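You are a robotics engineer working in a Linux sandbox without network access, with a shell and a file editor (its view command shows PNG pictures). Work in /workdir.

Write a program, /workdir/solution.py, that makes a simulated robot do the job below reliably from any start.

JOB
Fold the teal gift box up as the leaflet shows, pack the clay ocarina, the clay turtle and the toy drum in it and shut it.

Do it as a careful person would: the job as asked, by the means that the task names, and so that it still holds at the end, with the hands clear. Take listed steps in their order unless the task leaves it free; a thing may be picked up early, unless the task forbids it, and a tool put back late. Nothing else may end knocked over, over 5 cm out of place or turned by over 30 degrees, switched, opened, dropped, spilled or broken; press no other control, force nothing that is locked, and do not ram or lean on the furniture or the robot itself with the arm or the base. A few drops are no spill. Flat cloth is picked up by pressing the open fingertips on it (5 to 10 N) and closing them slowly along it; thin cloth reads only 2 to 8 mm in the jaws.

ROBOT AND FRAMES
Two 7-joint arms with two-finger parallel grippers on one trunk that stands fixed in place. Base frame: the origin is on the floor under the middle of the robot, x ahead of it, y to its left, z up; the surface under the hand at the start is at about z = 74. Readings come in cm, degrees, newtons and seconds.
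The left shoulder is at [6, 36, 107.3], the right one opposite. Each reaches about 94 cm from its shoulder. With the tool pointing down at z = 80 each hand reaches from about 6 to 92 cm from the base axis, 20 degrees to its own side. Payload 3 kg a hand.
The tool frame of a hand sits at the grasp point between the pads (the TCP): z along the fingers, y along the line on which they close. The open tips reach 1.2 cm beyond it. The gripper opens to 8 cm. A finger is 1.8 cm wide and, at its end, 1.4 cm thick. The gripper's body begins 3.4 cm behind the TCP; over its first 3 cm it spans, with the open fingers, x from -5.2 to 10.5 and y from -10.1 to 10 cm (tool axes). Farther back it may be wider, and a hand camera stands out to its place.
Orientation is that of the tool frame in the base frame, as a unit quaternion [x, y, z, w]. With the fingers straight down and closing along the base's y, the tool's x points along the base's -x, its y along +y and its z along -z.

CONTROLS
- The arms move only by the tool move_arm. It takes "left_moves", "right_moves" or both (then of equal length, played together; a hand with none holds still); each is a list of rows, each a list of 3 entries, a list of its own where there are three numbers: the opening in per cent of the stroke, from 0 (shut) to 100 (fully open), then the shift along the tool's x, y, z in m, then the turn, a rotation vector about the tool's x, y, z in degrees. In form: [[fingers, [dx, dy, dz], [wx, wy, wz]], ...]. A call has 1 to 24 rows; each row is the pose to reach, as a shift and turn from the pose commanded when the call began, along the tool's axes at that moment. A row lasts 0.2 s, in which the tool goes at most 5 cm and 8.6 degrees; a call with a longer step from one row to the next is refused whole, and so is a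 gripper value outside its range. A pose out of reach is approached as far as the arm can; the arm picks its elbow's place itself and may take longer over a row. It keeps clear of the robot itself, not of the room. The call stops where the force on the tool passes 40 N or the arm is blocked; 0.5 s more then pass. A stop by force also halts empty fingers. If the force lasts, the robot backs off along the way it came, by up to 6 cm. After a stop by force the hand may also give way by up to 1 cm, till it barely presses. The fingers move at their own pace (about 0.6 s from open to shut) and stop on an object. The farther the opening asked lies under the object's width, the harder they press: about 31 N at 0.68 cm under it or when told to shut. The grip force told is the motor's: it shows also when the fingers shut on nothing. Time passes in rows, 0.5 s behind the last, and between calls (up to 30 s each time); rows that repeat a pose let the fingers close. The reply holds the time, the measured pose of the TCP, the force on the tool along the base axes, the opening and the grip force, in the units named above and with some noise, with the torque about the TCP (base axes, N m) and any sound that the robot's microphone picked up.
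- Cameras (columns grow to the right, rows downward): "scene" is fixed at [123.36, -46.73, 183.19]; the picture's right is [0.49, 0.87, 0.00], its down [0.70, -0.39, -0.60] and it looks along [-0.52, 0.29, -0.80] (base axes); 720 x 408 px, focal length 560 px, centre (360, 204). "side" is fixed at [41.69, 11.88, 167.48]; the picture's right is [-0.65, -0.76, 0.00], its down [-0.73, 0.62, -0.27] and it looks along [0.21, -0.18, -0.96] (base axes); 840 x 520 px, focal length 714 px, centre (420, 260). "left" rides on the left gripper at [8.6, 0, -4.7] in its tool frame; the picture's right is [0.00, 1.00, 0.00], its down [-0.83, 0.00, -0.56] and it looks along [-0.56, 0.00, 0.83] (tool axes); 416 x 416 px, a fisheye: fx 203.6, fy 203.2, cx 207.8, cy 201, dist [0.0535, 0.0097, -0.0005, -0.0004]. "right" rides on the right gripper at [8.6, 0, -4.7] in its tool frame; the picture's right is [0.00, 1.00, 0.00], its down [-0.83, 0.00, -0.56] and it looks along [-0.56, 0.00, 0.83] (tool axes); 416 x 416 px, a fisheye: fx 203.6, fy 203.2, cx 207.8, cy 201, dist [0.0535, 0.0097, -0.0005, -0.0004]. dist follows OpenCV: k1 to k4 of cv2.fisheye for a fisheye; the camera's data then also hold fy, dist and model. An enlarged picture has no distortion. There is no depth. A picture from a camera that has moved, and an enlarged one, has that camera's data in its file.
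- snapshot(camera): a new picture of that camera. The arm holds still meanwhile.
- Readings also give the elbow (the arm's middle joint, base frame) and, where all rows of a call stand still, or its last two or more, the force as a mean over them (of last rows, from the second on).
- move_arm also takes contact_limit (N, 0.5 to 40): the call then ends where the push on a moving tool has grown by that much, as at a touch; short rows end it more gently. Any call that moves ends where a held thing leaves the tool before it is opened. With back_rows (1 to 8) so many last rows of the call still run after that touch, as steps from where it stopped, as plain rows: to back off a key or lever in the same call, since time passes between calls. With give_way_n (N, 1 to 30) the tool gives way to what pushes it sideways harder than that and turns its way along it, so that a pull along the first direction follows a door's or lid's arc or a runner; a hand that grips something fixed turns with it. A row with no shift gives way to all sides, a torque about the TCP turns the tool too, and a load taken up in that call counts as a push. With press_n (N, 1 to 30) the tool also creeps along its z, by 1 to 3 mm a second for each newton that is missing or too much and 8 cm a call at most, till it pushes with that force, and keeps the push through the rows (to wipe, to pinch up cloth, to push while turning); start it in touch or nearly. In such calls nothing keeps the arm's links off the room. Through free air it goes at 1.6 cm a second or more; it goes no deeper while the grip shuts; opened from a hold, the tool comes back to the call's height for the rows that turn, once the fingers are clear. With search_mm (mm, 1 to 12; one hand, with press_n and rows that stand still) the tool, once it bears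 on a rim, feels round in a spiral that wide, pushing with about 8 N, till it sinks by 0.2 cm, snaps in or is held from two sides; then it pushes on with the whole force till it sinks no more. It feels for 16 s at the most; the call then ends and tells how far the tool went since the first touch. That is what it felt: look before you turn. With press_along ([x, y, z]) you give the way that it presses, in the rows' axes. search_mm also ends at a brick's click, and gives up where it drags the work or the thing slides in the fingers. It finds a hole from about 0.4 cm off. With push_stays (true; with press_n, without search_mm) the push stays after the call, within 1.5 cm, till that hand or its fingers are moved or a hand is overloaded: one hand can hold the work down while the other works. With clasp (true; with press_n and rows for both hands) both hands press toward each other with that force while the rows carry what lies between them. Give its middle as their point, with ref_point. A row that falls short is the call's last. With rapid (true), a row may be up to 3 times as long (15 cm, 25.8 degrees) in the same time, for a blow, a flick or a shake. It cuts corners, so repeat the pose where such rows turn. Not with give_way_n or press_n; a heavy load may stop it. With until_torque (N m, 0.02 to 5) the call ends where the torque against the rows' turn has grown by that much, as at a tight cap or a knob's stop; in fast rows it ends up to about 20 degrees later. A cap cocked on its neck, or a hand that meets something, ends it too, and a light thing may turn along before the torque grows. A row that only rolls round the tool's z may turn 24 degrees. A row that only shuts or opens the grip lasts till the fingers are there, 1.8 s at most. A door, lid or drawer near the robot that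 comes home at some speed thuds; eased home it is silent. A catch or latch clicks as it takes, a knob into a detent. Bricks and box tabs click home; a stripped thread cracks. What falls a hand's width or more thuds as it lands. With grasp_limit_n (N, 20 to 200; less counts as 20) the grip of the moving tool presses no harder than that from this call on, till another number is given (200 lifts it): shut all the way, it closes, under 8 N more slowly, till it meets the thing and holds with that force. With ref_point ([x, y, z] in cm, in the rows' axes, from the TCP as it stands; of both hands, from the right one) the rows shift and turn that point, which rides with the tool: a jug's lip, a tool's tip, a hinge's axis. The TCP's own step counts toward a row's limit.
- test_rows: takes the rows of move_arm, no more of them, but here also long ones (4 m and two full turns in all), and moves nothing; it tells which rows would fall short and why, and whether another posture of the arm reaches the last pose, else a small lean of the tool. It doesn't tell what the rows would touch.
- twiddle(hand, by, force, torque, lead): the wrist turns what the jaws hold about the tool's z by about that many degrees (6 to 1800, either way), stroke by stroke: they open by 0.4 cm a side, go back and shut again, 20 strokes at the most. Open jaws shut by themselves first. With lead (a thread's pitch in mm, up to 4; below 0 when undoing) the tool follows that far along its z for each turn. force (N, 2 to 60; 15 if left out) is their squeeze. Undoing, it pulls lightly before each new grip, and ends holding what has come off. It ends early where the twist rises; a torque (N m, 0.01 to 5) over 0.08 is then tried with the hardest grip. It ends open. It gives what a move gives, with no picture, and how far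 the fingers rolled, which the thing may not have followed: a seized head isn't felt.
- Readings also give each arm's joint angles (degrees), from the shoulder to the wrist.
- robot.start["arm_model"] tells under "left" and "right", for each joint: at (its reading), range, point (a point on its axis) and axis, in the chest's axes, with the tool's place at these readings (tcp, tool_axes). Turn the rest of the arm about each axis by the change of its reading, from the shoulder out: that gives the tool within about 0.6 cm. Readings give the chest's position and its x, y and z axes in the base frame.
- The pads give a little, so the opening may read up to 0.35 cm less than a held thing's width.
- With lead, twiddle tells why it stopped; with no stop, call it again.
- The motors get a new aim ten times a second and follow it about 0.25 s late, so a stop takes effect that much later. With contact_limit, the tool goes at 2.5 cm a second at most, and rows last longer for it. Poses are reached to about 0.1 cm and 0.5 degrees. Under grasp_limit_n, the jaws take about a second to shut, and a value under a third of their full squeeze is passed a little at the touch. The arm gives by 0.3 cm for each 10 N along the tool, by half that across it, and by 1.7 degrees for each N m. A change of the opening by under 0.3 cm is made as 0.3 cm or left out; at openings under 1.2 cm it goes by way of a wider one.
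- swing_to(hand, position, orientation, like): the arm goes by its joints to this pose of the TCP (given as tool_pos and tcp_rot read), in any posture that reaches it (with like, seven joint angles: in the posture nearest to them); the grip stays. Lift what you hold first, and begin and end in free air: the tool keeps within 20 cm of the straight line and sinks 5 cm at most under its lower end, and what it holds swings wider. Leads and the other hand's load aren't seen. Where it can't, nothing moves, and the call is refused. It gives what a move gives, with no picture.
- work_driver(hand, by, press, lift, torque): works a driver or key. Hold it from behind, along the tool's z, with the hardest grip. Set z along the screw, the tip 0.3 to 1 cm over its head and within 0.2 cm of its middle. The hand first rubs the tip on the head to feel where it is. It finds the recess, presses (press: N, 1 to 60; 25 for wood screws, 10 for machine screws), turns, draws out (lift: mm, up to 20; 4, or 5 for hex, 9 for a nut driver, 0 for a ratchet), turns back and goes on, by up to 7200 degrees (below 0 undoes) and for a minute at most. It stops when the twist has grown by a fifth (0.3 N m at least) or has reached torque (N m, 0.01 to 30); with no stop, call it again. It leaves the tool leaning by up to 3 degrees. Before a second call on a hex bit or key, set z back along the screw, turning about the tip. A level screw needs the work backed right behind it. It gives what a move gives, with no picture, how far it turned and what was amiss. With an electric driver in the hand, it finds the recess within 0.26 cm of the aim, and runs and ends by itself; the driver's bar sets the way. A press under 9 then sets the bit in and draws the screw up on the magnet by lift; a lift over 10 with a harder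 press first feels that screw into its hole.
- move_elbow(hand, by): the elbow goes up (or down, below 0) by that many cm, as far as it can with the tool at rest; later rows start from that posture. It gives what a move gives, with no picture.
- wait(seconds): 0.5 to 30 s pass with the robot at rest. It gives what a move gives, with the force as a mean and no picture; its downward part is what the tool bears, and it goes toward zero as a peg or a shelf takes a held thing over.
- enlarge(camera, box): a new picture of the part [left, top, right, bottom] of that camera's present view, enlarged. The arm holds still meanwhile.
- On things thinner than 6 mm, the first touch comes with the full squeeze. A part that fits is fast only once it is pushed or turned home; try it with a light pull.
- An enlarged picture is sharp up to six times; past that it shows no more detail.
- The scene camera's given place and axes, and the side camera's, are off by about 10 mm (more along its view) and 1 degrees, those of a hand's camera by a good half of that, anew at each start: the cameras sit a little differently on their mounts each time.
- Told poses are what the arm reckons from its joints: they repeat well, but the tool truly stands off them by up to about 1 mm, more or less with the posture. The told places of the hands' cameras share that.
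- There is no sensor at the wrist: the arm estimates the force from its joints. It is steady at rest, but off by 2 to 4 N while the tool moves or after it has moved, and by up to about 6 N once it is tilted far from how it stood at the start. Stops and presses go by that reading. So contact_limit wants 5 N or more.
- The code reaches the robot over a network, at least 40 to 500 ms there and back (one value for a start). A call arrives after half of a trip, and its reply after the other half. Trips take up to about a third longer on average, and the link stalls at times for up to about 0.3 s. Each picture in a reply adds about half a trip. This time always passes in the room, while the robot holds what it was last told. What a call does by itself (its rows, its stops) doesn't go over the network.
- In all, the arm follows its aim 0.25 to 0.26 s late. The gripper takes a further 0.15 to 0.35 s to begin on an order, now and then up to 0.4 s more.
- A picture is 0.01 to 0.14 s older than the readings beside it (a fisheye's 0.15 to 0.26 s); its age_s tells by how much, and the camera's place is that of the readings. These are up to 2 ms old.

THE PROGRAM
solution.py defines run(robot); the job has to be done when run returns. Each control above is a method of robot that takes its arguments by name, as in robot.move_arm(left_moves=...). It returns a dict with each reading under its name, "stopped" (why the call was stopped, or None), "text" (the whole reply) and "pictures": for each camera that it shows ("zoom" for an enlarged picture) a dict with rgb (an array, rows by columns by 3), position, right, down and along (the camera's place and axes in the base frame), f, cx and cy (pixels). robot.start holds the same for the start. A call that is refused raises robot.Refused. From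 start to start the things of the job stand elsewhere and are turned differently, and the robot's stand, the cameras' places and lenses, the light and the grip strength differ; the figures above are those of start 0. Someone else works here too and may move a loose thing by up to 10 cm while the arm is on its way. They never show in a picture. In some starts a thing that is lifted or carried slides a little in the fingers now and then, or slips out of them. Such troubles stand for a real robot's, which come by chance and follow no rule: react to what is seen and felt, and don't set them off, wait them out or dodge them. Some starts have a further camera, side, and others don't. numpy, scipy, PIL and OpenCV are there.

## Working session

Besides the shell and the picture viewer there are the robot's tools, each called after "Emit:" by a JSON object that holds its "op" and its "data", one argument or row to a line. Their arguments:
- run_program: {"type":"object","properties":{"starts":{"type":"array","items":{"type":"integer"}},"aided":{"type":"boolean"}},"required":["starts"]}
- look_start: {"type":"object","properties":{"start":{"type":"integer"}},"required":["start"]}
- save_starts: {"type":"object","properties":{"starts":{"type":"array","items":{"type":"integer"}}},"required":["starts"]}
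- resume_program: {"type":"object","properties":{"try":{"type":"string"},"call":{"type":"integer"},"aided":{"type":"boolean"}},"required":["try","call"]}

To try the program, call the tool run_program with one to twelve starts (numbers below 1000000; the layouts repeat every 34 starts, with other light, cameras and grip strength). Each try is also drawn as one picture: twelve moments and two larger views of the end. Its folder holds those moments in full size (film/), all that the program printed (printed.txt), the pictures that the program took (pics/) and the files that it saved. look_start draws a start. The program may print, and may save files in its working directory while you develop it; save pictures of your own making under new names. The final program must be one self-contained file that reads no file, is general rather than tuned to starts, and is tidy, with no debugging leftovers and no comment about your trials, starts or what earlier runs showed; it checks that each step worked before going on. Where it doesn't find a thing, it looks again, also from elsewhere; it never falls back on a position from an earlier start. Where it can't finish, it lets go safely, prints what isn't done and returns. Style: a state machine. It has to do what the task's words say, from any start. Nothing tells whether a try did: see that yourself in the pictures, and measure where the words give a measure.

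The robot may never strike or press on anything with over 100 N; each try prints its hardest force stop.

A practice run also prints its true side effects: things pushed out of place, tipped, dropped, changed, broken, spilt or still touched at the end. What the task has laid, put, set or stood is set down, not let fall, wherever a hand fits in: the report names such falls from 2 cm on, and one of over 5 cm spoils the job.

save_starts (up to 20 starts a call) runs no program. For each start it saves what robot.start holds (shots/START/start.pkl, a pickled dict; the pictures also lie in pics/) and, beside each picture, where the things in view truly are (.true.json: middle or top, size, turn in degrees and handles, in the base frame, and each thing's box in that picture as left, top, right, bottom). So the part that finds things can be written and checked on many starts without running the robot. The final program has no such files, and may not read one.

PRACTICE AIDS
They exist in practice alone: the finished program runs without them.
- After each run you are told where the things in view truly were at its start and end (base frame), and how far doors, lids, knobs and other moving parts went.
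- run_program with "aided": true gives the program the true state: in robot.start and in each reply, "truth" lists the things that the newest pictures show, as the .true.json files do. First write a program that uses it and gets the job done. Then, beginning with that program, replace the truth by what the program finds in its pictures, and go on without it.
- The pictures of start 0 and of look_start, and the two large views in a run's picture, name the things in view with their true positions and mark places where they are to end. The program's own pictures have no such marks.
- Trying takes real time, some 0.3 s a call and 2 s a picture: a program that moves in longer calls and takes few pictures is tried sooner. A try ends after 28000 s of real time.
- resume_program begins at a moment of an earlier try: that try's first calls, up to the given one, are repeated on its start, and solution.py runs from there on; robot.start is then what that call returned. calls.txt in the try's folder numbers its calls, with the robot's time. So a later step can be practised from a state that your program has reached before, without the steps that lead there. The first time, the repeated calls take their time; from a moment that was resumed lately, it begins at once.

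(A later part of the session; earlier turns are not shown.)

```bash
cd /workdir && cat src/g_job*
```

```text
# ---------------------------------------------------------------- the job

WIDE, CLOSE = [53, 46, 363, 356], [128, 116, 288, 276]      # parts of a hand camera's picture
SIDES = ['left side', 'right side']
BACK_EARS = ['left back ear', 'right back ear']
EARS = BACK_EARS + ['left front ear', 'right front ear']
FRONT = ['front wall', 'wall top', 'inner wall']
TRAY = dict.fromkeys(SIDES + EARS + FRONT, 90)
TOP = ['back wall', 'lid', 'flap', 'left wing', 'right wing']
OVERVIEWS = [{'left': ((62, 15, 30), 180, -34), 'right': ((59, -15, 30), 180, -34)},
             {'left': ((64, 8, 29), 0, 0), 'right': ((67, -24, 29), 0, 0)},
             {'left': ((70, 12, 30), 90, -10), 'right': ((70, -18, 30), 270, 10)}]


class Job:
    """The state machine. Each state acts, looks at the result and names the state that follows."""

    def __init__(self, robot):
        self.robot = robot
        self.arms = Arms(robot)
        self.folder = Folder(self.arms)
        self.mounts = {hand: np.zeros(6) for hand in HANDS}
        self.box = self.desk = None
        self.toys = {}
        self.loose = []         # creases that may have moved since the last look
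        self.expected = {}      # where the step under way should leave them

    # -- looking

    def view(self, hand, part=WIDE):
        picture = self.robot.enlarge(camera=hand, box=part)['pictures']['zoom']
        view = View(hand, picture, self.arms.measured(hand).axes)
        view.mount(self.mounts[hand])
        return view

    def rise(self):
        """Takes both hands up and a little apart, clear of the box."""
        arms = self.arms
        low = TABLE + 16 - min(arms.tips(hand)[2] for hand in HANDS)
        if low > 1:
            heights = {hand: np.clip(TABLE + 30 - arms.tips(hand)[2], 0, low) for hand in HANDS}
            arms.move({hand: [within_reach(hand, arms.shifted(hand, height * vec(0, 0.25 * SIDE[hand], 1)))]
                       for hand, height in heights.items()})

    def views_from(self, poses):
        self.rise()
        self.arms.move({hand: [within_reach(hand, pose)] * 3 for hand, pose in poses.items()})
        self.arms.set_elbows(ELBOWS_UP)
        return [self.view(hand) for hand in HANDS]

    def overview(self, index):
        return self.views_from({hand: Frame(0, 0).pose(*spot, opening=8) for hand, spot in OVERVIEWS[index].items()})

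    def views_of_box(self):
        span = self.box.local(self.box.refolded(self.expected).edges())[:, 1]
        return self.views_from({hand: self.box.pose((15 * SIDE[hand], (span.min() + span.max()) / 2, 28),
                                                    outward(hand), opening=8) for hand in HANDS})

    def match(self, views):
        """The box that explains these views best, starting from what was last seen and what was expected."""
        def doubt(box):
            """A shut box looks much the same from every side, so a large turn has to be plain to see."""
            return misfit(views, box) + abs((box.stand[2] - self.box.stand[2] + 180) % 360 - 180) / 1000

        guesses = [self.box.refolded(self.expected), self.box][:2 if self.expected else 1]
        best = min((fit_box(views, guess, self.loose) for guess in guesses), key=doubt)
        if misfit(views, best) > 0.06:
            found = [fit_box(views, box, self.loose) for guess in guesses for box in search_box(views, guess.folds)]
            best = min([best, *found], key=doubt)
        return best

    def look(self):
        """Finds the box and the toys anew. A box that has moved far is looked at again from its new place."""
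        for attempt in range(4):
            views = self.views_of_box() if attempt != 2 else self.overview(0)
            found = self.match(views)
            good = misfit(views, found) < 0.2
            moved = np.linalg.norm((found.origin - self.box.origin))
            if good:
                self.move_box(found)
                self.expected = {}
                self.see_toys(views)
                if moved < 5 and attempt != 2:
                    return
        raise Failed('the box is not to be made out')

    def move_box(self, box):
        """Notes where the box is now, and with it the toys that are packed."""
        old, new = Frame(*self.box.stand), Frame(*box.stand)
        for name in KINDS.keys() - self.unpacked():
            place, heading = self.toys[name]
            self.toys[name] = Toy(new.world(old.local(place)), heading + box.stand[2] - self.box.stand[2])
        self.box = box

    def see_toys(self, views):
        """Notes where the toys are; one that these views don't show keeps its place."""
        seen = {name: find_toy(views, kind, self.desk, self.box) for name, kind in KINDS.items()}
        self.toys.update({name: toy for name, toy in seen.items() if toy})
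        return [name for name, toy in seen.items() if toy]

    def folded(self, names, least):
        return all(self.box.folds[name] > least for name in names)

    # -- states

    def survey(self):
        """Finds the flat blank, and by it the true mounts of the cameras; then the table and the toys."""
        self.arms.move({hand: [over(self.arms.aim[hand], 33)] for hand in HANDS})     # clear of the leaflet's top
        views = self.overview(0)
        found = search_box(views, {})
        if not found:
            found = search_box(self.overview(2), {})
        if not found:
            raise Failed('the blank is not in sight')
        self.box = min(found, key=lambda box: misfit(views, box))
        views += self.views_of_box() + self.overview(1)
        box, mounts = calibrate(views, self.box)
        if max(np.median(np.abs(view.gaps(box, view.skyline(box)))) for view in views) > 0.8:
            raise Failed('the views of the blank disagree')
        self.box, self.mounts, self.desk = box, mounts, Desk(views, box)
        self.see_toys(views)
        return 'place'

    def site(self, phase, always=False):
        """Slides the box if the phase can't well be done where it stands. Tells whether it did."""
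        loose_toys = {name: toy for name, toy in self.toys.items() if name in self.unpacked()}
        siting = Siting(self.box, phase, self.desk, loose_toys)
        trouble = siting.trouble(self.box.stand, phase) + lack(6, abs(self.box.stand[2] - siting.yaw))
        if trouble < 1.2 and not always:
            return False
        goal = siting.best()
        if np.abs(goal - self.box.stand).max() < 1.5 or not always and siting.trouble(goal, phase) > trouble - 0.8:
            return False
        self.folder.slide(self.box, goal)
        self.move_box(Box(*goal, self.box.folds))
        self.look()
        return True

    def place(self):
        return 'place' if self.site('tray', always=True) and self.site('tray') else 'sides'

    def sides(self):
        self.loose = SIDES
        hands = [hand for hand in ('right', 'left') if not self.folded([hand + ' side'], 73)]
        if not hands:
            return 'ears'
        if not self.site('tray'):
            self.expected = {hands[0] + ' side': 82}
            self.folder.fold_side(self.box, hands[0])
            self.look()
        return 'sides'

    def ears(self):
        self.loose = SIDES + EARS
        if not self.folded(SIDES, 62):
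            self.expected = dict.fromkeys(SIDES, 76)
            self.folder.square_sides(self.box)
            self.look()
            return 'ears'
        for hand in ('right', 'left'):
            ends = {end: hand + name for end, name in ((1, ' back ear'), (-1, ' front ear'))
                    if not self.folded([hand + name], 72)}
            if ends:
                if not self.site('tray'):
                    self.expected = dict.fromkeys(ends.values(), 84)
                    self.folder.fold_ears(self.box, hand, ends)
                    self.look()
                return 'ears'
        return 'front wall'

    def front_wall(self):
        self.loose = SIDES + FRONT
        folds = self.box.folds
        if self.folded(['front wall'], 34):
            return 'inner wall'
        if self.site('tray'):
            return 'front wall'
        if folds['wall top'] + folds['inner wall'] < 30:
            self.expected = {'wall top': 32, 'inner wall': 13}
            self.folder.curl_front(self.box)
        else:
            self.expected = {'front wall': 40}
            self.folder.raise_front(self.box)
        self.look()
        return 'front wall'

    def inner_wall(self):
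        self.loose = SIDES + FRONT + BACK_EARS
        if self.folded(['front wall'], 80):
            return 'tabs'
        if not self.folded(BACK_EARS, 72):
            return 'ears'
        if not self.folded(['front wall'], 34):
            return 'front wall'
        if not self.site('tray'):
            self.expected, self.arms.clicks = TRAY, 0
            self.folder.tuck_front(self.box)
            self.look()
        return 'inner wall'

    def tabs(self):
        """The wall may stand wedged though its tabs are not in their slots: only their click tells."""
        if not self.folded(['front wall'], 80):
            return 'inner wall'
        if self.arms.clicks:
            self.box = self.box.refolded(TRAY)
            return 'back wall'
        self.expected = {'front wall': 52, 'wall top': 54, 'inner wall': 55}
        self.folder.reseat_tabs(self.box)
        self.look()
        return 'tabs'

    def back_wall(self):
        self.loose = TOP
        if self.folded(['back wall'], 12) and self.folded(['flap'], 36):
            return 'wings'
        if self.site('lid'):
            return 'back wall'
        if not self.folded(['flap'], 22):
            self.expected = {'flap': 50}
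            self.folder.bend_flap(self.box)
        else:
            self.expected = {'back wall': 23, 'lid': 8, 'flap': 46}
            self.folder.raise_back(self.box)
        self.look()
        return 'back wall'

    def wings(self):
        hands = [hand for hand in HANDS if not self.folded([hand + ' wing'], 89)]
        if not hands:
            if self.box.lid_slope() < 12:
                self.expected = {'back wall': 27, 'lid': 0}
                self.folder.level_tray(self.box)
                self.look()
            return 'pack'
        if not self.site('lid'):
            self.expected = {hands[0] + ' wing': 93}
            self.folder.fold_wing(self.box, hands[0])
            self.look()
        return 'wings'

    def unpacked(self):
        return [name for name in KINDS if name not in self.toys or not stowed(name, self.toys[name], self.box, 0.4)]

    def pack(self):
        if not self.unpacked():
            return 'shut'
        name = self.unpacked()[0]
        if name not in self.toys:
            if not any(name in self.see_toys(self.overview(index)) for index in range(len(OVERVIEWS))):
                raise Failed('the %s is not in sight' % name)
        else:
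            self.lay_in(name, *self.pick_up(name))
            self.look()
        return 'pack'

    def surroundings(self, name, spare=0.0):
        """The other toys, and points of all that is in the way. The tray's rim counts as lower by spare."""
        others, edges = {other: toy for other, toy in self.toys.items() if other != name}, self.box.edges()
        edges[:, 2] -= spare * (edges[:, 2] < TABLE + WALL + 0.5)
        return others, np.vstack([self.desk.obstacles, edges, toy_points(others)])

    def pick_up(self, name):
        """Goes to the toy, takes a last close look at it and grips it. Gives the hand and where it is to go."""
        arms = self.arms
        others, points = self.surroundings(name)
        slots = {hand: slot(name, hand, self.box, others, points) for hand in HANDS}
        ways = grasps(name, self.toys[name], self.surroundings(name, spare=1.5)[1])     # the palm may come down on it
        hand = min(ways, key=lambda hand: ways[hand][0] + slots[hand][0])
        pose = ways[hand][1]
        if stretch(hand, pose) > FULL_REACH + 1:
            raise Failed('the %s is out of reach' % name)
        self.folder.stand_aside(OTHER[hand])
        above = pose._replace(place=pose.place - 9 * pose.axes[:, 2])
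        arms.go(hand, over(above, 20), lifted(above, 3))
        if hand in ELBOW_IN:
            arms.set_elbows(ELBOW_IN)
        arms.go(hand, above, above, above)
        planned = self.toys.pop(name)
        toy = find_toy([self.view(hand, CLOSE)], KINDS[name], self.desk, self.box)
        if toy:
            self.toys[name] = toy
        if not toy or np.linalg.norm(toy.place - planned.place) > 1.5:
            raise Failed('the %s is not where it was seen' % name)
        pose = pose._replace(place=pose.place + toy.place - planned.place)
        arms.go(hand, pose._replace(place=pose.place - 2.8 * pose.axes[:, 2]), step=2.5)
        if arms.touch(hand, pose, step=0.5) and arms.aim[hand].place[2] > pose.place[2] + 0.7:
            raise Failed('the fingers met something beside the %s' % name)
        width = arms.grip(hand, arms.aim[hand], 22)
        if width < 2.5:
            raise Failed('the %s was missed' % name)
        if width > 2 * KINDS[name].sizes[1] + 1.3:
            arms.touch(hand, arms.shifted(hand, vec(0, -4, 0.2)), step=0.5)
            raise Failed('the %s was held by its ends only, and has been drawn clear for a better grip' % name)
        return hand, slots[hand][1]

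    def lay_in(self, name, hand, goal):
        arms, width = self.arms, self.arms.opening(hand)
        _, points = self.surroundings(name)
        start = arms.aim[hand]
        slant = start.axes[2, 0]    # a toy that was taken at a slant hangs lower, and rolls back as it lands
        goal, hang = Pose(goal.place + 2.4 * slant * goal.axes[:, 0], goal.axes, 0.0), 3 * abs(slant)
        for height in np.arange(7.5, 18, 1.5) + hang:
            way = [over(start, height), over(goal, height)]
            if all(clearance(pose._replace(opening=width), points, KINDS[name].radius) > 1
                   for pose in arms.between(hand, *way)):
                break
        del self.toys[name]
        for poses, step in ((way, 2.5), ([lifted(goal, 1.5 + hang)], 1.5)):
            arms.go(hand, *poses, step=step, turn=7)
            if not arms.holds_toy(hand):
                raise Failed('the %s has slipped out' % name)
        arms.touch(hand, lifted(goal, -0.6), step=0.25)
        arms.go(hand, *[arms.aim[hand]._replace(opening=min(8.0, arms.opening(hand) + 0.9))] * 4)
        arms.go(hand, arms.raised(hand, 6), step=1.5)

    def shut(self):
        """The lid springs back to well under 160 degrees unless its flap is in."""
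        slope = self.box.lid_slope()
        if slope > 178:
            return 'done'
        if slope < 110 and self.site('shut'):
            return 'shut'
        if slope < 160:
            self.expected = {'back wall': 65, 'lid': 22}    # where a lid that is let go on its way comes to rest
            self.folder.swing_lid(self.box)
            views, ajar = [self.view(roles(self.box)[0])], self.box.refolded(AJAR)
            if misfit(views, ajar) > misfit(views, ajar.refolded({'back wall': 25, 'lid': 0})):
                raise Failed('the lid did not follow the finger')
            self.box = ajar
            self.folder.tuck_flap(self.box)
        self.expected = {'back wall': 88, 'lid': 93, 'flap': 90}
        self.folder.press_lid(self.box)
        self.look()
        return 'shut'

    # -- running

    def let_go(self):
        """After a mishap: sets down what is carried, frees the hands that grip and then lifts both clear."""
        arms = self.arms

        def free(hand):
            if arms.holds_toy(hand):
                arms.touch(hand, over(arms.aim[hand], GRASP_LEVEL), step=0.5)
            if arms.grips(hand):
                arms.go(hand, *[arms.raised(hand, 0, min(8.0, arms.opening(hand) + 1))] * 3)
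            arms.go(hand, arms.raised(hand, 3), step=1)

        for action in (*[partial(free, hand) for hand in sorted(HANDS, key=arms.grips, reverse=True)],
                       self.rise, arms.unwind):
            for _ in range(2):
                try:
                    action()
                    break
                except (Failed, self.robot.Refused) as error:
                    print('While letting go:', error)

    def run(self, state='survey'):
        visits = Counter()
        while state != 'done':
            visits[state] += 1
            if visits[state] > VISITS[state]:
                self.let_go()
                print('Not done:', ', '.join(list(VISITS)[list(VISITS).index(state):]))
                return
            try:
                if self.arms.upset and self.desk:
                    self.look()
                self.arms.upset = False
                state = getattr(self, state.replace(' ', '_'))()
            except (Failed, self.robot.Refused) as error:
                print('Trouble with %s: %s' % (state, error))
                self.let_go()
                self.arms.upset = True
        print('The box is folded, packed and shut.')


VISITS = {'survey': 4, 'place': 4, 'sides': 9, 'ears': 8, 'front wall': 12, 'inner wall': 8, 'tabs': 6, 'back wall': 9,
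          'wings': 7, 'pack': 14, 'shut': 9}


def run(robot):
    Job(robot).run()
```

```bash
cd /workdir && cat src/f_steps.py
```

```text
# ---------------------------------------------------------------- folding

AJAR = {'back wall': 89, 'lid': 54, 'flap': 57}
TUCKS = (112, 120, 128)     # how far the flap is bent in to pass the front wall: farther each time it catches


def lifted(pose, by):
    return pose._replace(place=pose.place + vec(0, 0, by))


def over(pose, height):
    """That pose with the fingertips at this height over the table."""
    return lifted(pose, TABLE + height - pose.place[2] - TIP * pose.axes[2, 2])


class Crease:
    """One spot on a crease, with a panel of that length lying flat beyond it."""

    def __init__(self, box, way, at, length, beside):
        self.box, self.way, self.at, self.length, self.beside = box, way, at, length, vec(*beside)

    def point(self, out, z):
        return vec(*self.beside + (self.at + out) * unit(self.way), z)

    def on_panel(self, angle, radius):
        """How far out and up the panel's outer face is at that fold and radius."""
        return radius * unit(angle) + SKIN * vec(sind(angle), 1 - cosd(angle))

    def finger_back(self, out, z, head, tilt=0.0, lean=0.0):
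        """The back of the shut fingers faces the crease; the hand tilts away from it."""
        sense = sind(self.way - head)
        return self.box.pose(self.point(out, z), head, lean, sense * tilt, aside=-sense * FINGER)

    def finger_side(self, out, z, lean, ahead=HALF_WIDTH):
        """The side of the shut fingers faces the crease; the camera faces away from it."""
        return self.box.pose(self.point(out, z), self.way, lean, ahead=-ahead)


class Lid:
    """Poses of the open hand that shuts the lid, for given folds of back wall, lid and flap."""

    def __init__(self, box, hand):
        self.box, self.hand, self.side = box, hand, SIDE[hand]

    @staticmethod
    def on_lid(back, lid, inset):
        return vec(END_AT, SKIN) + WALL * unit(back) + (LID - inset) * unit(back + lid) + SKIN * unit(back + lid - 90)

    @staticmethod
    def on_flap(back, lid, flap, out):
        return (vec(END_AT, SKIN) + WALL * unit(back) + LID * unit(back + lid)
                + out * unit(back + lid + flap) + SKIN * unit(back + lid + flap - 90))

    def pose(self, point, tilt, opening, aside):
        return self.box.pose((3 * self.side, *point), outward(self.hand), 8, self.side * tilt, opening,
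                             aside=self.side * aside)

    def pushing(self, back, lid, flap, tilt, opening):
        """The leading finger is on the flap."""
        pad = back + lid + flap > 180 - tilt
        point = self.on_flap(back, lid, flap, 3.4 - FINGER * pad)
        return self.pose(point, tilt, opening, -opening / 2 - FINGER * (not pad))

    def tucking(self, back, lid, flap, inset, hover):
        """One pad is on the flap, the other on or over the lid."""
        point = self.on_flap(back, lid, flap, 2.2)
        span = point - self.on_lid(back, lid, inset) - hover * unit(back + lid - 90)
        opening = np.linalg.norm(span)
        return self.pose(point, np.degrees(np.arctan2(span[1], -span[0])), opening, -opening / 2)

    def closing(self, back, lid, tilt, opening):
        """The trailing finger is on the lid."""
        return self.pose(self.on_lid(back, lid, 2.6), tilt, opening, opening / 2)


def through(shape, *keys):
    """The poses of that shape on the way from each of these sets of numbers to the next."""
    way = []
    for a, b in zip(vec(*keys), vec(*keys[1:])):
        count = int(max(abs(sum(b[:2] - a[:2])) / 2.5, abs(b[2] - a[2]) / 5)) + 1
        way += [shape(*a + (b - a) * share) for share in steps(0, 1, 1 / count)]
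    return way


class Folder:
    """The hand movements that fold the box. Each takes the box as it was last seen."""

    def __init__(self, arms):
        self.arms = arms

    def hold(self, hand, pose, force):
        """Comes down on the card and keeps it pressed to the table."""
        self.arms.go(hand, lifted(pose, 0.6))
        self.arms.touch(hand, lifted(pose, -0.9))
        self.arms.press(hand, force, stay=True)
        if abs(self.arms.measured(hand).place[2] - pose.place[2]) > 0.9:
            raise Failed('the %s hand found nothing to hold down' % hand)

    def take_wall(self, hand, pose, force=30):
        if not 0.12 < self.arms.grip(hand, pose, force) < 0.7:
            raise Failed('the %s hand did not get hold of the card' % hand)

    def lift_edge(self, hand, crease, head, force, top=48):
        """Feels for a flat panel's edge, bites into it with that force and raises it: it then stays off the table."""
        def finger(out, z=0.0, tilt=0.0):
            return crease.finger_back(out, level + z, head, tilt)

        def push():
            return (arms.force(hand) - free) @ out

        arms, edge, level = self.arms, crease.length, 0.0
        out = crease.box.axes @ vec(*unit(crease.way), 0)
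        arms.go(hand, over(finger(edge + 0.9), arms.tips(hand)[2] - TABLE), finger(edge + 1.1, 1.5))
        if arms.touch(hand, finger(edge + 0.9, 0.3), step=0.25):
            raise Failed('something lies in the way of the %s hand' % hand)
        if arms.touch(hand, finger(edge + 0.9, -0.25), step=0.06):
            level = np.clip(arms.tips(hand)[2] - TABLE + 0.02, -0.08, 0.08)
        arms.go(hand, finger(edge + 0.8))
        free = arms.force(hand)
        for _ in range(6):
            arms.touch(hand, finger(edge - 1.2), step=0.15)
            felt, bite = edge + (arms.measured(hand).place - finger(edge).place) @ out, 0.28
            arms.go(hand, finger(felt - bite))
            if push() > 3.3:
                break
        else:
            raise Failed('the %s hand did not feel the edge' % hand)
        while push() < force and bite < 0.6:
            bite += 0.12
            arms.go(hand, finger(felt - bite))
        crease.at += felt - edge
        arms.go(hand, *[finger(*crease.on_panel(a, edge - bite), np.interp(a, (10, 50), (0, 15))) for a in steps(0, top, 3)])
        arms.go(hand, finger(edge + 1, 2.15, 10), step=1)

    def push_over(self, hand, crease, finger, top, force=0):
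        """Gets under a raised panel and folds it to that angle, or till it resists with that force.

        finger(out, z, angle) gives the poses.
        """
        def at(angle):
            radius = crease.length - np.interp(angle, (15, 50, 90, 130), (0.25, 0.8, 1.2, 1.0))
            return finger(*crease.on_panel(angle, radius) - (0, np.interp(angle, (15, 50, 75), (0.6, 0.4, 0))), angle)

        easy = top - 25 if force else top
        self.arms.go(hand, finger(crease.length + 1, 2.2, 15), finger(crease.length + 0.8, 0.5, 15), at(15))
        self.arms.go(hand, *map(at, steps(15, easy, 5.5)))
        if force:
            self.arms.go(hand, *map(at, steps(easy, top, 1.8)), contact_limit=force)
        self.arms.go(hand, *map(at, steps(easy, 0.45 * top, 10)))

    def drag(self, box, goal):
        """Moves the flat blank to a new stand under the fingertips, which slip by about a fifth of the way."""
        arms = self.arms
        stands = [Box(*box.stand + share * (goal - box.stand)) for share in np.linspace(-0.12, 1.12, 5)]
        ways = {hand: [stand.pose((10.2 * SIDE[hand], 0, 0.45), outward(hand), 8, 0, 6) for stand in stands]
                for hand in HANDS}
        if max(stretch(hand, pose) for hand in HANDS for pose in ways[hand]) > REACH + 1.5:
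            way = [stand.pose((0, 0, 0.45), outward('right'), 8, 0, 6) for stand in stands]
            ways = {'right': way}
            self.stand_aside('left')
        arms.move({hand: [over(way[0], 12), lifted(way[0], 0.6)] for hand, way in ways.items()})
        arms.move({hand: [lifted(way[0], -0.9)] for hand, way in ways.items()}, step=0.3, contact_limit=5)
        arms.move({hand: [arms.aim[hand]] * 5 for hand in ways}, press_n=9)
        arms.move({hand: [lifted(pose, arms.aim[hand].place[2] - pose.place[2]) for pose in way[1:]]
                   for hand, way in ways.items()}, step=0.6, turn=2, press_n=9)
        arms.move({hand: [arms.raised(hand, 3)] for hand in ways}, step=1)

    def slide(self, box, goal):
        """Moves the box to a new stand by a side wall, if one is up."""
        arms = self.arms

        def way(hand):
            slant = 90 - box.folds[hand + ' side']
            stands = [Frame(*box.stand + share * (goal - box.stand), box.mirror) for share in np.linspace(0, 1, 13)]
            return [stand.pose((SIDE[hand] * (SIDE_AT + 3 * sind(slant)), 0, 3.1), 90, 0, -SIDE[hand] * slant)
                    for stand in stands]

        hands = [hand for hand in HANDS
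                 if box.folds[hand + ' side'] > 55 and all(within_wrist(hand, pose) for pose in way(hand))]
        if not hands:
            self.drag(box, goal)
            return
        hand = min(hands, key=lambda hand: max(stretch(hand, pose) for pose in way(hand)))
        start, *rest = way(hand)
        self.stand_aside(OTHER[hand])
        arms.go(hand, over(start, 16)._replace(opening=3.5), start._replace(opening=3.5))
        self.take_wall(hand, start)
        arms.go(hand, *rest, step=0.8, turn=3)
        arms.go(hand, *[rest[-1]._replace(opening=3.0)] * 2)

    def stand_aside(self, hand):
        self.arms.go(hand, Frame(0, 0).pose((48, 36 * SIDE[hand], 35), 180 - 90 * SIDE[hand], opening=8))

    def fold_side(self, box, hand):
        """Folds a side far past upright, since it springs back, while the other hand holds the base."""
        other, crease = OTHER[hand], Crease(box, outward(hand), SIDE_AT, WALL, (0, 0))
        lean, last_lean = (17, 9) if box.folds[other + ' side'] < 14 else (10, 15)    # these keep the forearms apart
        holding = box.pose((3.8 * SIDE[other], 0, 0.3 + HALF_WIDTH * sind(lean)), outward(other), lean, 0, 4)
        flat = box.folds[hand + ' side'] < 14
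        ready = crease.finger_back(WALL + 2, 12, 90) if flat else crease.finger_side(WALL + 1, 12, 9)
        self.arms.move({hand: [ready], other: [over(holding, 12)]})
        self.arms.make_room(other)
        self.hold(other, holding, 24)
        if flat:
            self.lift_edge(hand, crease, 90, 8, 52)
        self.push_over(hand, crease, lambda out, z, angle: crease.finger_side(
            out, z, np.interp(angle, (70, 120), (9, last_lean))), 162, 27)
        self.arms.go(hand, self.arms.raised(hand, 4))

    def square_sides(self, box):
        """Pushes sides that have sunk upright again, from both hands at once."""
        creases = {hand: Crease(box, outward(hand), SIDE_AT, WALL, (0, 2)) for hand in HANDS}

        def way(*points, **options):
            self.arms.move({hand: [crease.finger_side(out, z, 10) for out, z in points]
                            for hand, crease in creases.items()}, **options)

        way((6, 13), (6, 1.5))
        way((3.5, 1.5), (0.9, 3.6), step=0.5)
        way((-0.3, 3.8), step=0.15, contact_limit=10)
        way((1.5, 3.8), (2, 13), step=1.5)

    def fold_ears(self, box, hand, ends):
        """One open hand sweeps a side's ears in, its inner finger backing the wall; the other holds the far side."""
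        arms, s, other = self.arms, SIDE[hand], OTHER[hand]

        def holding(slant, opening=0.0):
            return box.pose((-s * (SIDE_AT + 2.6 * sind(slant)), 0, SKIN + 2.6 * cosd(slant)), 90, 0, s * slant, opening)

        def spanning(end, inner, outer):
            inner, outer = vec(*inner) * (s, end), vec(*outer) * (s, end)
            head = np.degrees(np.arctan2(*(outer - inner)[::-1] * end)) - 90 * s
            return box.pose((*(inner + outer) / 2, 2.6), head, 8 * cosd(outward(hand) - head),
                            8 * sind(outward(hand) - head), np.linalg.norm(outer - inner) - 1.3)

        arms.move({hand: [box.pose((14 * s, 0, 13), outward(hand), 12, 0, 6.5)], other: [over(holding(8, 5), 12)]})
        arms.go(other, holding(8, 5))
        self.take_wall(other, holding(8))
        arms.go(other, lifted(holding(20), -0.1), turn=4)
        for end in ends:
            way = [spanning(end, *fingers) for fingers in (
                ((5.9, 3), (12.2, 9.3)), ((6.65, 3), (9.3, 10.3)), ((6.65, 2.5), (7, 10.6)), ((6.65, 2), (5, 10)),
                ((6.4, 0.5), (4.4, 8.2)), ((6, -2), (4.4, 5.6)), ((6, -3.5), (5.2, 4.2)), ((6, -4.5), (6, 3.4)))]
            arms.go(hand, lifted(way[0], 6), way[0])
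            arms.go(hand, *way[1:], way[-1], step=0.9, turn=4)
            arms.go(hand, *way[-2:2:-1], lifted(way[3], 6), step=1.5)
        arms.go(hand, box.pose((15 * s, 0, 14), outward(hand), 12, 0, 6.5))
        arms.go(other, holding(8), *[holding(8, 4)] * 3, turn=4)

    def hold_lid_flat(self, box, hand):
        pose = flat_lid_holder(box, hand)
        self.arms.go(hand, over(pose, 14))
        self.hold(hand, pose, 22)

    def curl_front(self, box):
        """Stands the inner wall up, to have a handle for the front wall."""
        hand, other = roles(box)
        head, crease = outward(hand), Crease(box, 270, 12.45, INNER_EDGE - 12.45, (0, 0))

        def at(angle):
            """The finger rises with the edge: a downward drag would fold the inner wall before the wall top."""
            out, z = crease.on_panel(angle, crease.length - np.interp(angle, (35, 65), (0.25, 0)))
            lag = np.interp(angle, (10, 18, 25, 60, 100), (0.4, 0.6, 0.5, 0.2, 0.6))
            return crease.finger_back(out, z - lag, head, np.interp(angle, (10, 45, 100), (10, 17, 15)))

        self.hold_lid_flat(box, other)
        self.arms.go(hand, crease.finger_back(crease.length + 1, 14, head))
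        if box.folds['wall top'] + box.folds['inner wall'] < 14:
            self.lift_edge(hand, crease, head, 4.5, 62)
        self.arms.go(hand, *[crease.finger_back(crease.length + 0.8, z, head, 10) for z in (2.2, 0.5)], at(10))
        self.arms.go(hand, *map(at, steps(10, 100, 4)))
        self.arms.go(hand, *map(at, steps(100, 45, 10)))

    def raise_front(self, box):
        """Grips the inner wall and carries the front wall up by it."""
        arms, (hand, other) = self.arms, roles(box)
        start = lack(3, box.folds['front wall'])

        def pose(y, z, opening, tilt=0.0):
            return box.pose((0, y, z), outward(hand), 4, SIDE[hand] * tilt, opening)

        def carried(angle, opening=0.0):
            """The open hand stays low and tilts outward, or the wall's edge may catch at the top of a pad."""
            tilt, wide = np.interp(angle, (0, 30, 90), (0, 10, 15)), np.interp(opening, (1, 4), (0, 1))
            y = -END_AT - WALL * cosd(angle) + np.interp(angle, (0, 20, 70, 90), (-0.33, 0, 0.18, 0)) + 2.25 * sind(tilt)
            z = SKIN + WALL * sind(angle) + 2.25 * cosd(tilt)
            return pose(np.interp(opening, (0, 8), (y, -13.9)), z - 0.6 * wide, opening, tilt - (tilt + 10) * wide)

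        self.hold_lid_flat(box, other)
        arms.go(hand, over(carried(start, 8), 14), carried(start, 8))
        arms.go(hand, *[carried(start, opening) for opening in steps(8, 1, 0.5)])
        self.take_wall(hand, carried(start))
        arms.go(hand, *map(carried, steps(start, 87, 3)))
        arms.go(hand, *[pose(-7 - opening / 2, 7.6, opening) for opening in steps(0, 8, 1)], pose(-11, 14, 8))

    def hold_ears(self, box, hand):
        """Draws both back ears in and down: that holds the tray, with its sides upright and all ears low."""
        arms = self.arms
        pose = box.pose((0, 6.85, 5), 90, 32, 0, 8)
        arms.go(hand, over(pose, 14), over(pose, 6.7))
        arms.touch(hand, over(pose, 4.5))
        arms.press(hand, 14, [arms.raised(hand, 0, opening) for opening in np.repeat((7.3, 6.6, 5.8, 5), 4)])
        arms.press(hand, 16, stay=True)
        if arms.tips(hand)[2] < TABLE + 4.3:
            raise Failed('the %s hand slipped off the ears' % hand)

    def tuck_front(self, box):
        """Sweeps the inner wall over the ears and down into the tray, and fastens it there."""
        arms, (hand, other) = self.arms, roles(box)
        s = SIDE[hand]

        def leading(y, z, opening=4.6, tilt=0.0):
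            """The back of the finger that faces the lid is there; the hand tilts toward the front."""
            return box.pose((3 * s, y, z), outward(hand), 2, -s * tilt, opening, aside=s * (opening / 2 + FINGER))

        if box.folds['wall top'] + box.folds['inner wall'] < 70:
            keys = (-14.5, 7.3), (-11, 7.6), (-9, 8), (-6, 7.9), (-3.5, 7), (-3, 5.8)
        else:
            keys = (-6, 7.2, 8, 25), (1, 7.6, 8, 25), (-2, 6.2, 4.8, 15)
        arms.go(hand, lifted(leading(*keys[0]), 7))
        self.hold_ears(box, other)
        arms.go(hand, leading(*keys[0]))
        arms.go(hand, *[leading(*key) for key in keys[1:]], step=0.6, turn=3)
        if not arms.go(hand, leading(-2.8, 4.5, 4.2), leading(-3.1, 1.25, 4.2), step=0.3, contact_limit=28):
            self.seat_tabs(box)
        arms.go(hand, *[arms.aim[hand]._replace(opening=4.6)] * 3, leading(-3.3, 8), leading(-9, 12))
        arms.go(other, arms.raised(other, 3), step=1)

    def straddling(self, box, opening, tilt=0.0):
        hand = roles(box)[0]
        return box.pose((3 * SIDE[hand], -6.83, 1.25), outward(hand), 2, SIDE[hand] * tilt, opening)

    def pinch_walls(self, box):
        """Pinches the inner wall to the front wall, rocking it over the base. Tells whether they have met."""
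        arms, hand = self.arms, roles(box)[0]
        for _ in range(6):
            if arms.grip(hand, self.straddling(box, 0), 40) <= 1.1:
                return arms.opening(hand) > 0.7
            arms.go(hand, *[self.straddling(box, 0, tilt) for tilt in (3, 6, 6, 3, 0, -3, -3, 0, 0)], grasp_limit_n=40)
        return False

    def seat_tabs(self, box):
        """Presses the inner wall's tabs home by the palm: again and harder, if they don't click."""
        arms, hand = self.arms, roles(box)[0]
        arms.go(hand, *[self.straddling(box, opening) for opening in np.repeat((3.4, 2.6, 1.8), 3)], grasp_limit_n=40)
        for force in (20, 30, 30):
            if not self.pinch_walls(box):
                return
            lightly = self.straddling(box, arms.opening(hand) - 0.2)
            arms.go(hand, *[lightly] * 6)
            arms.touch(hand, lifted(lightly, -1), step=0.15)
            arms.press(hand, force, [arms.aim[hand]] * 6)
            arms.press(hand, 16 if arms.clicks else force - 4, [arms.raised(hand, 0, 2.0)] * 6)
            if arms.clicks:
                return

    def reseat_tabs(self, box):
        hand, astride = roles(box)[0], self.straddling(box, 4.2)
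        self.arms.go(hand, over(astride, 14), over(astride, 6))
        self.arms.go(hand, astride, step=0.5, contact_limit=10)
        self.seat_tabs(box)
        self.arms.go(hand, *[self.arms.raised(hand, 0, 4.2)] * 3, over(astride, 12))

    def lid_holder(self, box, hand, spot, angle, clear=0.0):
        """The pose that holds the lid at that spot (U, Y and the hand's lean) while it slopes by that angle."""
        s, (u, y, lean) = SIDE[hand], spot
        point = vec(END_AT, 0.3 + HALF_WIDTH * sind(lean)) + (y - END_AT) * unit(angle) + clear * unit(angle + 90)
        return box.pose((u * s, *point), outward(hand), lean, -s * min(angle, box.lid_slope(), 30), 4)

    def hold_lid(self, box, hand, spot):
        """Presses the lid, which may slope up, flat to the table."""
        way = [self.lid_holder(box, hand, spot, angle) for angle in steps(box.lid_slope() + 12, 5, 4)]
        self.arms.set_elbows(ELBOWS_OUT)
        self.arms.go(hand, over(way[0], 18), *way)
        self.arms.make_room(hand)
        self.hold(hand, self.lid_holder(box, hand, spot, 0, 0.15), 24)

    def release_lid(self, box, hand, spot):
        top = box.lid_slope() + 8
        self.arms.go(hand, *[self.lid_holder(box, hand, spot, angle) for angle in steps(0, top, 3)],
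                     self.lid_holder(box, hand, spot, top, 8))

    def hold_tray(self, box, hand):
        pose = tray_holder(box, hand)
        self.arms.go(hand, over(pose, 16))
        self.hold(hand, pose, 15)

    def level_tray(self, box):
        """Brings the tray down when the box has tipped back onto its lid."""
        hand = roles(box)[0]
        pose = tray_holder(box, hand, 1)
        self.arms.go(hand, over(pose, 16))
        self.arms.touch(hand, lifted(pose, 0.8), step=0.5)

    def bend_flap(self, box):
        """Folds the flap just past upright: it has to stay springy to hold the lid shut."""
        (other, hand), spot = roles(box), (5.2, 17, 18)
        head, crease = outward(hand), Crease(box, 90, FLAP_AT - 0.1, FLAP, (4.4 * SIDE[hand], 0))
        ready = crease.finger_back(FLAP + 1.5, 4, head, 0, 3)
        beside = ready._replace(place=ready.place + 9 * SIDE[hand] * box.axes[:, 0])
        self.hold_lid(box, other, spot)
        self.arms.go(hand, over(beside, 14), beside, ready)
        if box.folds['flap'] < 14:
            self.lift_edge(hand, crease, head, 8)
        self.push_over(hand, crease, lambda out, z, angle: crease.finger_back(
            out, z, head, np.interp(angle, (15, 50, 100), (8, 15, 10)), np.interp(angle, (30, 90), (0, 8))), 100)
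        self.arms.go(hand, ready, beside, over(beside, 14))
        self.release_lid(box, other, spot)

    def push_ears(self, box, hand):
        """Pushes both back ears in once more: one that stands out a little would wedge the back wall."""
        def pose(y, z=2.8):
            return box.pose((0, y, z), 90, 25, 0, 6)

        self.arms.go(hand, pose(12, 16), pose(12))
        self.arms.go(hand, pose(5.4), step=0.8)
        self.arms.go(hand, pose(9), pose(12, 12), step=2)

    def raise_back(self, box):
        """Carries the back wall upright by the flap, lets the lid sink back and folds the flap over again."""
        arms, (other, hand) = self.arms, roles(box)
        s, pinch = SIDE[hand], 1.5
        back, lid = (box.folds['back wall'], box.folds['lid']) if box.lid_slope() > 5 else (0.0, 0.0)

        def carried(angle, bend, tilt, opening=0.0):
            point = vec(END_AT, SKIN) + WALL * unit(angle) + (LID - 0.05) * unit(angle + bend) + pinch * unit(90 + tilt)
            return box.pose((3 * s, *point + opening / 8 * unit(tilt)), outward(hand), 10, -s * tilt, opening)

        def closing(opening):
            """The pads rise with the edge of the slanting flap, which would stick to them and be shoved."""
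            return lifted(carried(back, lid, first, opening), -min(1.0, opening ** 2 / 18))

        first = min(back + lid, 20)
        self.hold_tray(box, other)
        if back < 10:
            self.push_ears(box, hand)
        arms.go(hand, over(closing(8), 20), *map(closing, steps(8.5, 1, 0.5)))
        self.take_wall(hand, carried(back, lid, first))
        pinch += arms.measured(hand).place[2] - carried(back, lid, first).place[2]
        arms.go(hand, *[carried(angle, np.clip(0.3 * angle, lid, 6), np.interp(angle, (back, 50), (first, 14)))
                        for angle in steps(back, 92, 2)], leeway=4)     # the hands come very close at the top
        arms.go(hand, *[carried(angle, 0, np.interp(angle, (22, 70), (31, 14))) for angle in steps(92, 22, 3)])
        arms.go(hand, *[carried(22 + opening, 0, 31 - 1.5 * opening, opening) for opening in steps(0, 7, 1)])
        arms.go(hand, arms.raised(hand, 7))

    def fold_wing(self, box, hand):
        """Folds this hand's wing right over, so that it then stays upright."""
        crease, spot = Crease(box, outward(hand), WING_AT, WING, (0, 20.2)), (4.7, 19.6, 7)
        self.hold_lid(box, OTHER[hand], spot)
        self.arms.go(hand, crease.finger_side(WING + 4.5, 14, 9), crease.finger_side(WING + 2.5, 4, 9))
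        self.arms.make_room(hand)
        if box.folds[hand + ' wing'] < 14:
            self.arms.go(hand, crease.finger_back(WING + 2.2, 4, 90))
            self.lift_edge(hand, crease, 90, 8)
        self.push_over(hand, crease, lambda out, z, _: crease.finger_side(out, z, 9), 175, 14)
        self.arms.go(hand, self.arms.raised(hand, 4), box.pose((18 * SIDE[hand], 14, 16), outward(hand)))
        self.release_lid(box, OTHER[hand], spot)

    def swing_lid(self, box):
        """Swings the lid over by its flap, till it is ajar. The other hand ends where its camera sees that."""
        arms, (other, hand) = self.arms, roles(box)
        pushing = Lid(box, hand).pushing
        back, lid, flap = box.folds['back wall'], box.folds['lid'], np.clip(box.folds['flap'], 38, 56)
        first, upright, ajar = (back, lid, flap, 10, 2), (88, 30, 61, 10, 3.6), (*AJAR.values(), -16, 3.6)
        if back + lid >= 110:
            arms.go(hand, lifted(pushing(*ajar), 12))
            arms.go(hand, pushing(*ajar), step=0.6)
        else:
            behind = pushing(*first)._replace(place=pushing(*first).place + 1.5 * box.axes[:, 1])
            keys = [key for key in ((48, 16, 60, 15, 3), (70, 22, 62, 15, 3.6)) if sum(key[:2]) > back + lid + 18]
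            self.hold_tray(box, other)
            arms.go(hand, *[lifted(behind, 8)] * 3)
            arms.go(hand, behind, pushing(*first))
            arms.go(hand, *through(pushing, first, (back + 6, lid + 5, flap + 8, 12, 2), *keys, upright))
            arms.go(other, arms.raised(other, 1), box.pose((18.7 * SIDE[other], -6, 9), 270, 20, 0, 8))
            if arms.go(hand, *through(pushing, upright, ajar), contact_limit=13):
                raise Failed('a wing caught on a side wall')
        arms.go(other, box.pose((26 * SIDE[other], 2, 14), outward(other), opening=8))

    def tuck_flap(self, box):
        """Bends the flap in, with the other hand behind the box as a stop, and starts it down inside the front wall."""
        arms, (other, hand) = self.arms, roles(box)
        lid, s, square = Lid(box, hand), SIDE[other], (89, 58, 85, 1.8, 0.4)

        def backstop(y, z, u=0.0, lean=33):
            return box.pose((s * u, y, z), 90, lean, 0, 8)

        arms.go(other, backstop(14, 12, 22, 10), backstop(12.5, 6), backstop(10, 4))
        arms.go(other, backstop(8.05, 4), step=0.4)
        arms.go(hand, *through(lid.tucking, (89, 54, 57, 0.8, 0.8), (89, 56, 70, 1.2, 0.7), square))
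        for flap in TUCKS:
            poised = (89, 68, flap, 2.6, 0)
            arms.go(hand, *through(lid.tucking, square, (89, 60, flap, 2.4, 0.2), poised))
            jammed = arms.go(hand, *through(lid.tucking, poised, (89, 77, flap, 2.6, 0)), contact_limit=14)
            if not jammed:
                arms.go(hand, *through(lid.closing, (89, 77, -35, 3.1), (89, 78, -12, 4), (89, 80, 5, 4.6)))
                break
        arms.go(other, backstop(11, 4.2), backstop(14, 14, 20, 10))
        if jammed:
            raise Failed('the flap caught on the front wall')

    def press_lid(self, box):
        """Pushes the lid level with the rim, and no deeper."""
        arms, hand = self.arms, roles(box)[1]
        way = through(Lid(box, hand).closing, (89, 80, 5, 4.6), (88.5, 86, 5, 4.6), (88.5, 92.5, 4, 4.6))
        if box.lid_slope() >= 160:
            arms.go(hand, lifted(way[0], 10), lifted(way[0], 2.5))
        arms.go(hand, *way, step=0.2)
        arms.go(hand, arms.raised(hand, 1.5), step=0.4)
```

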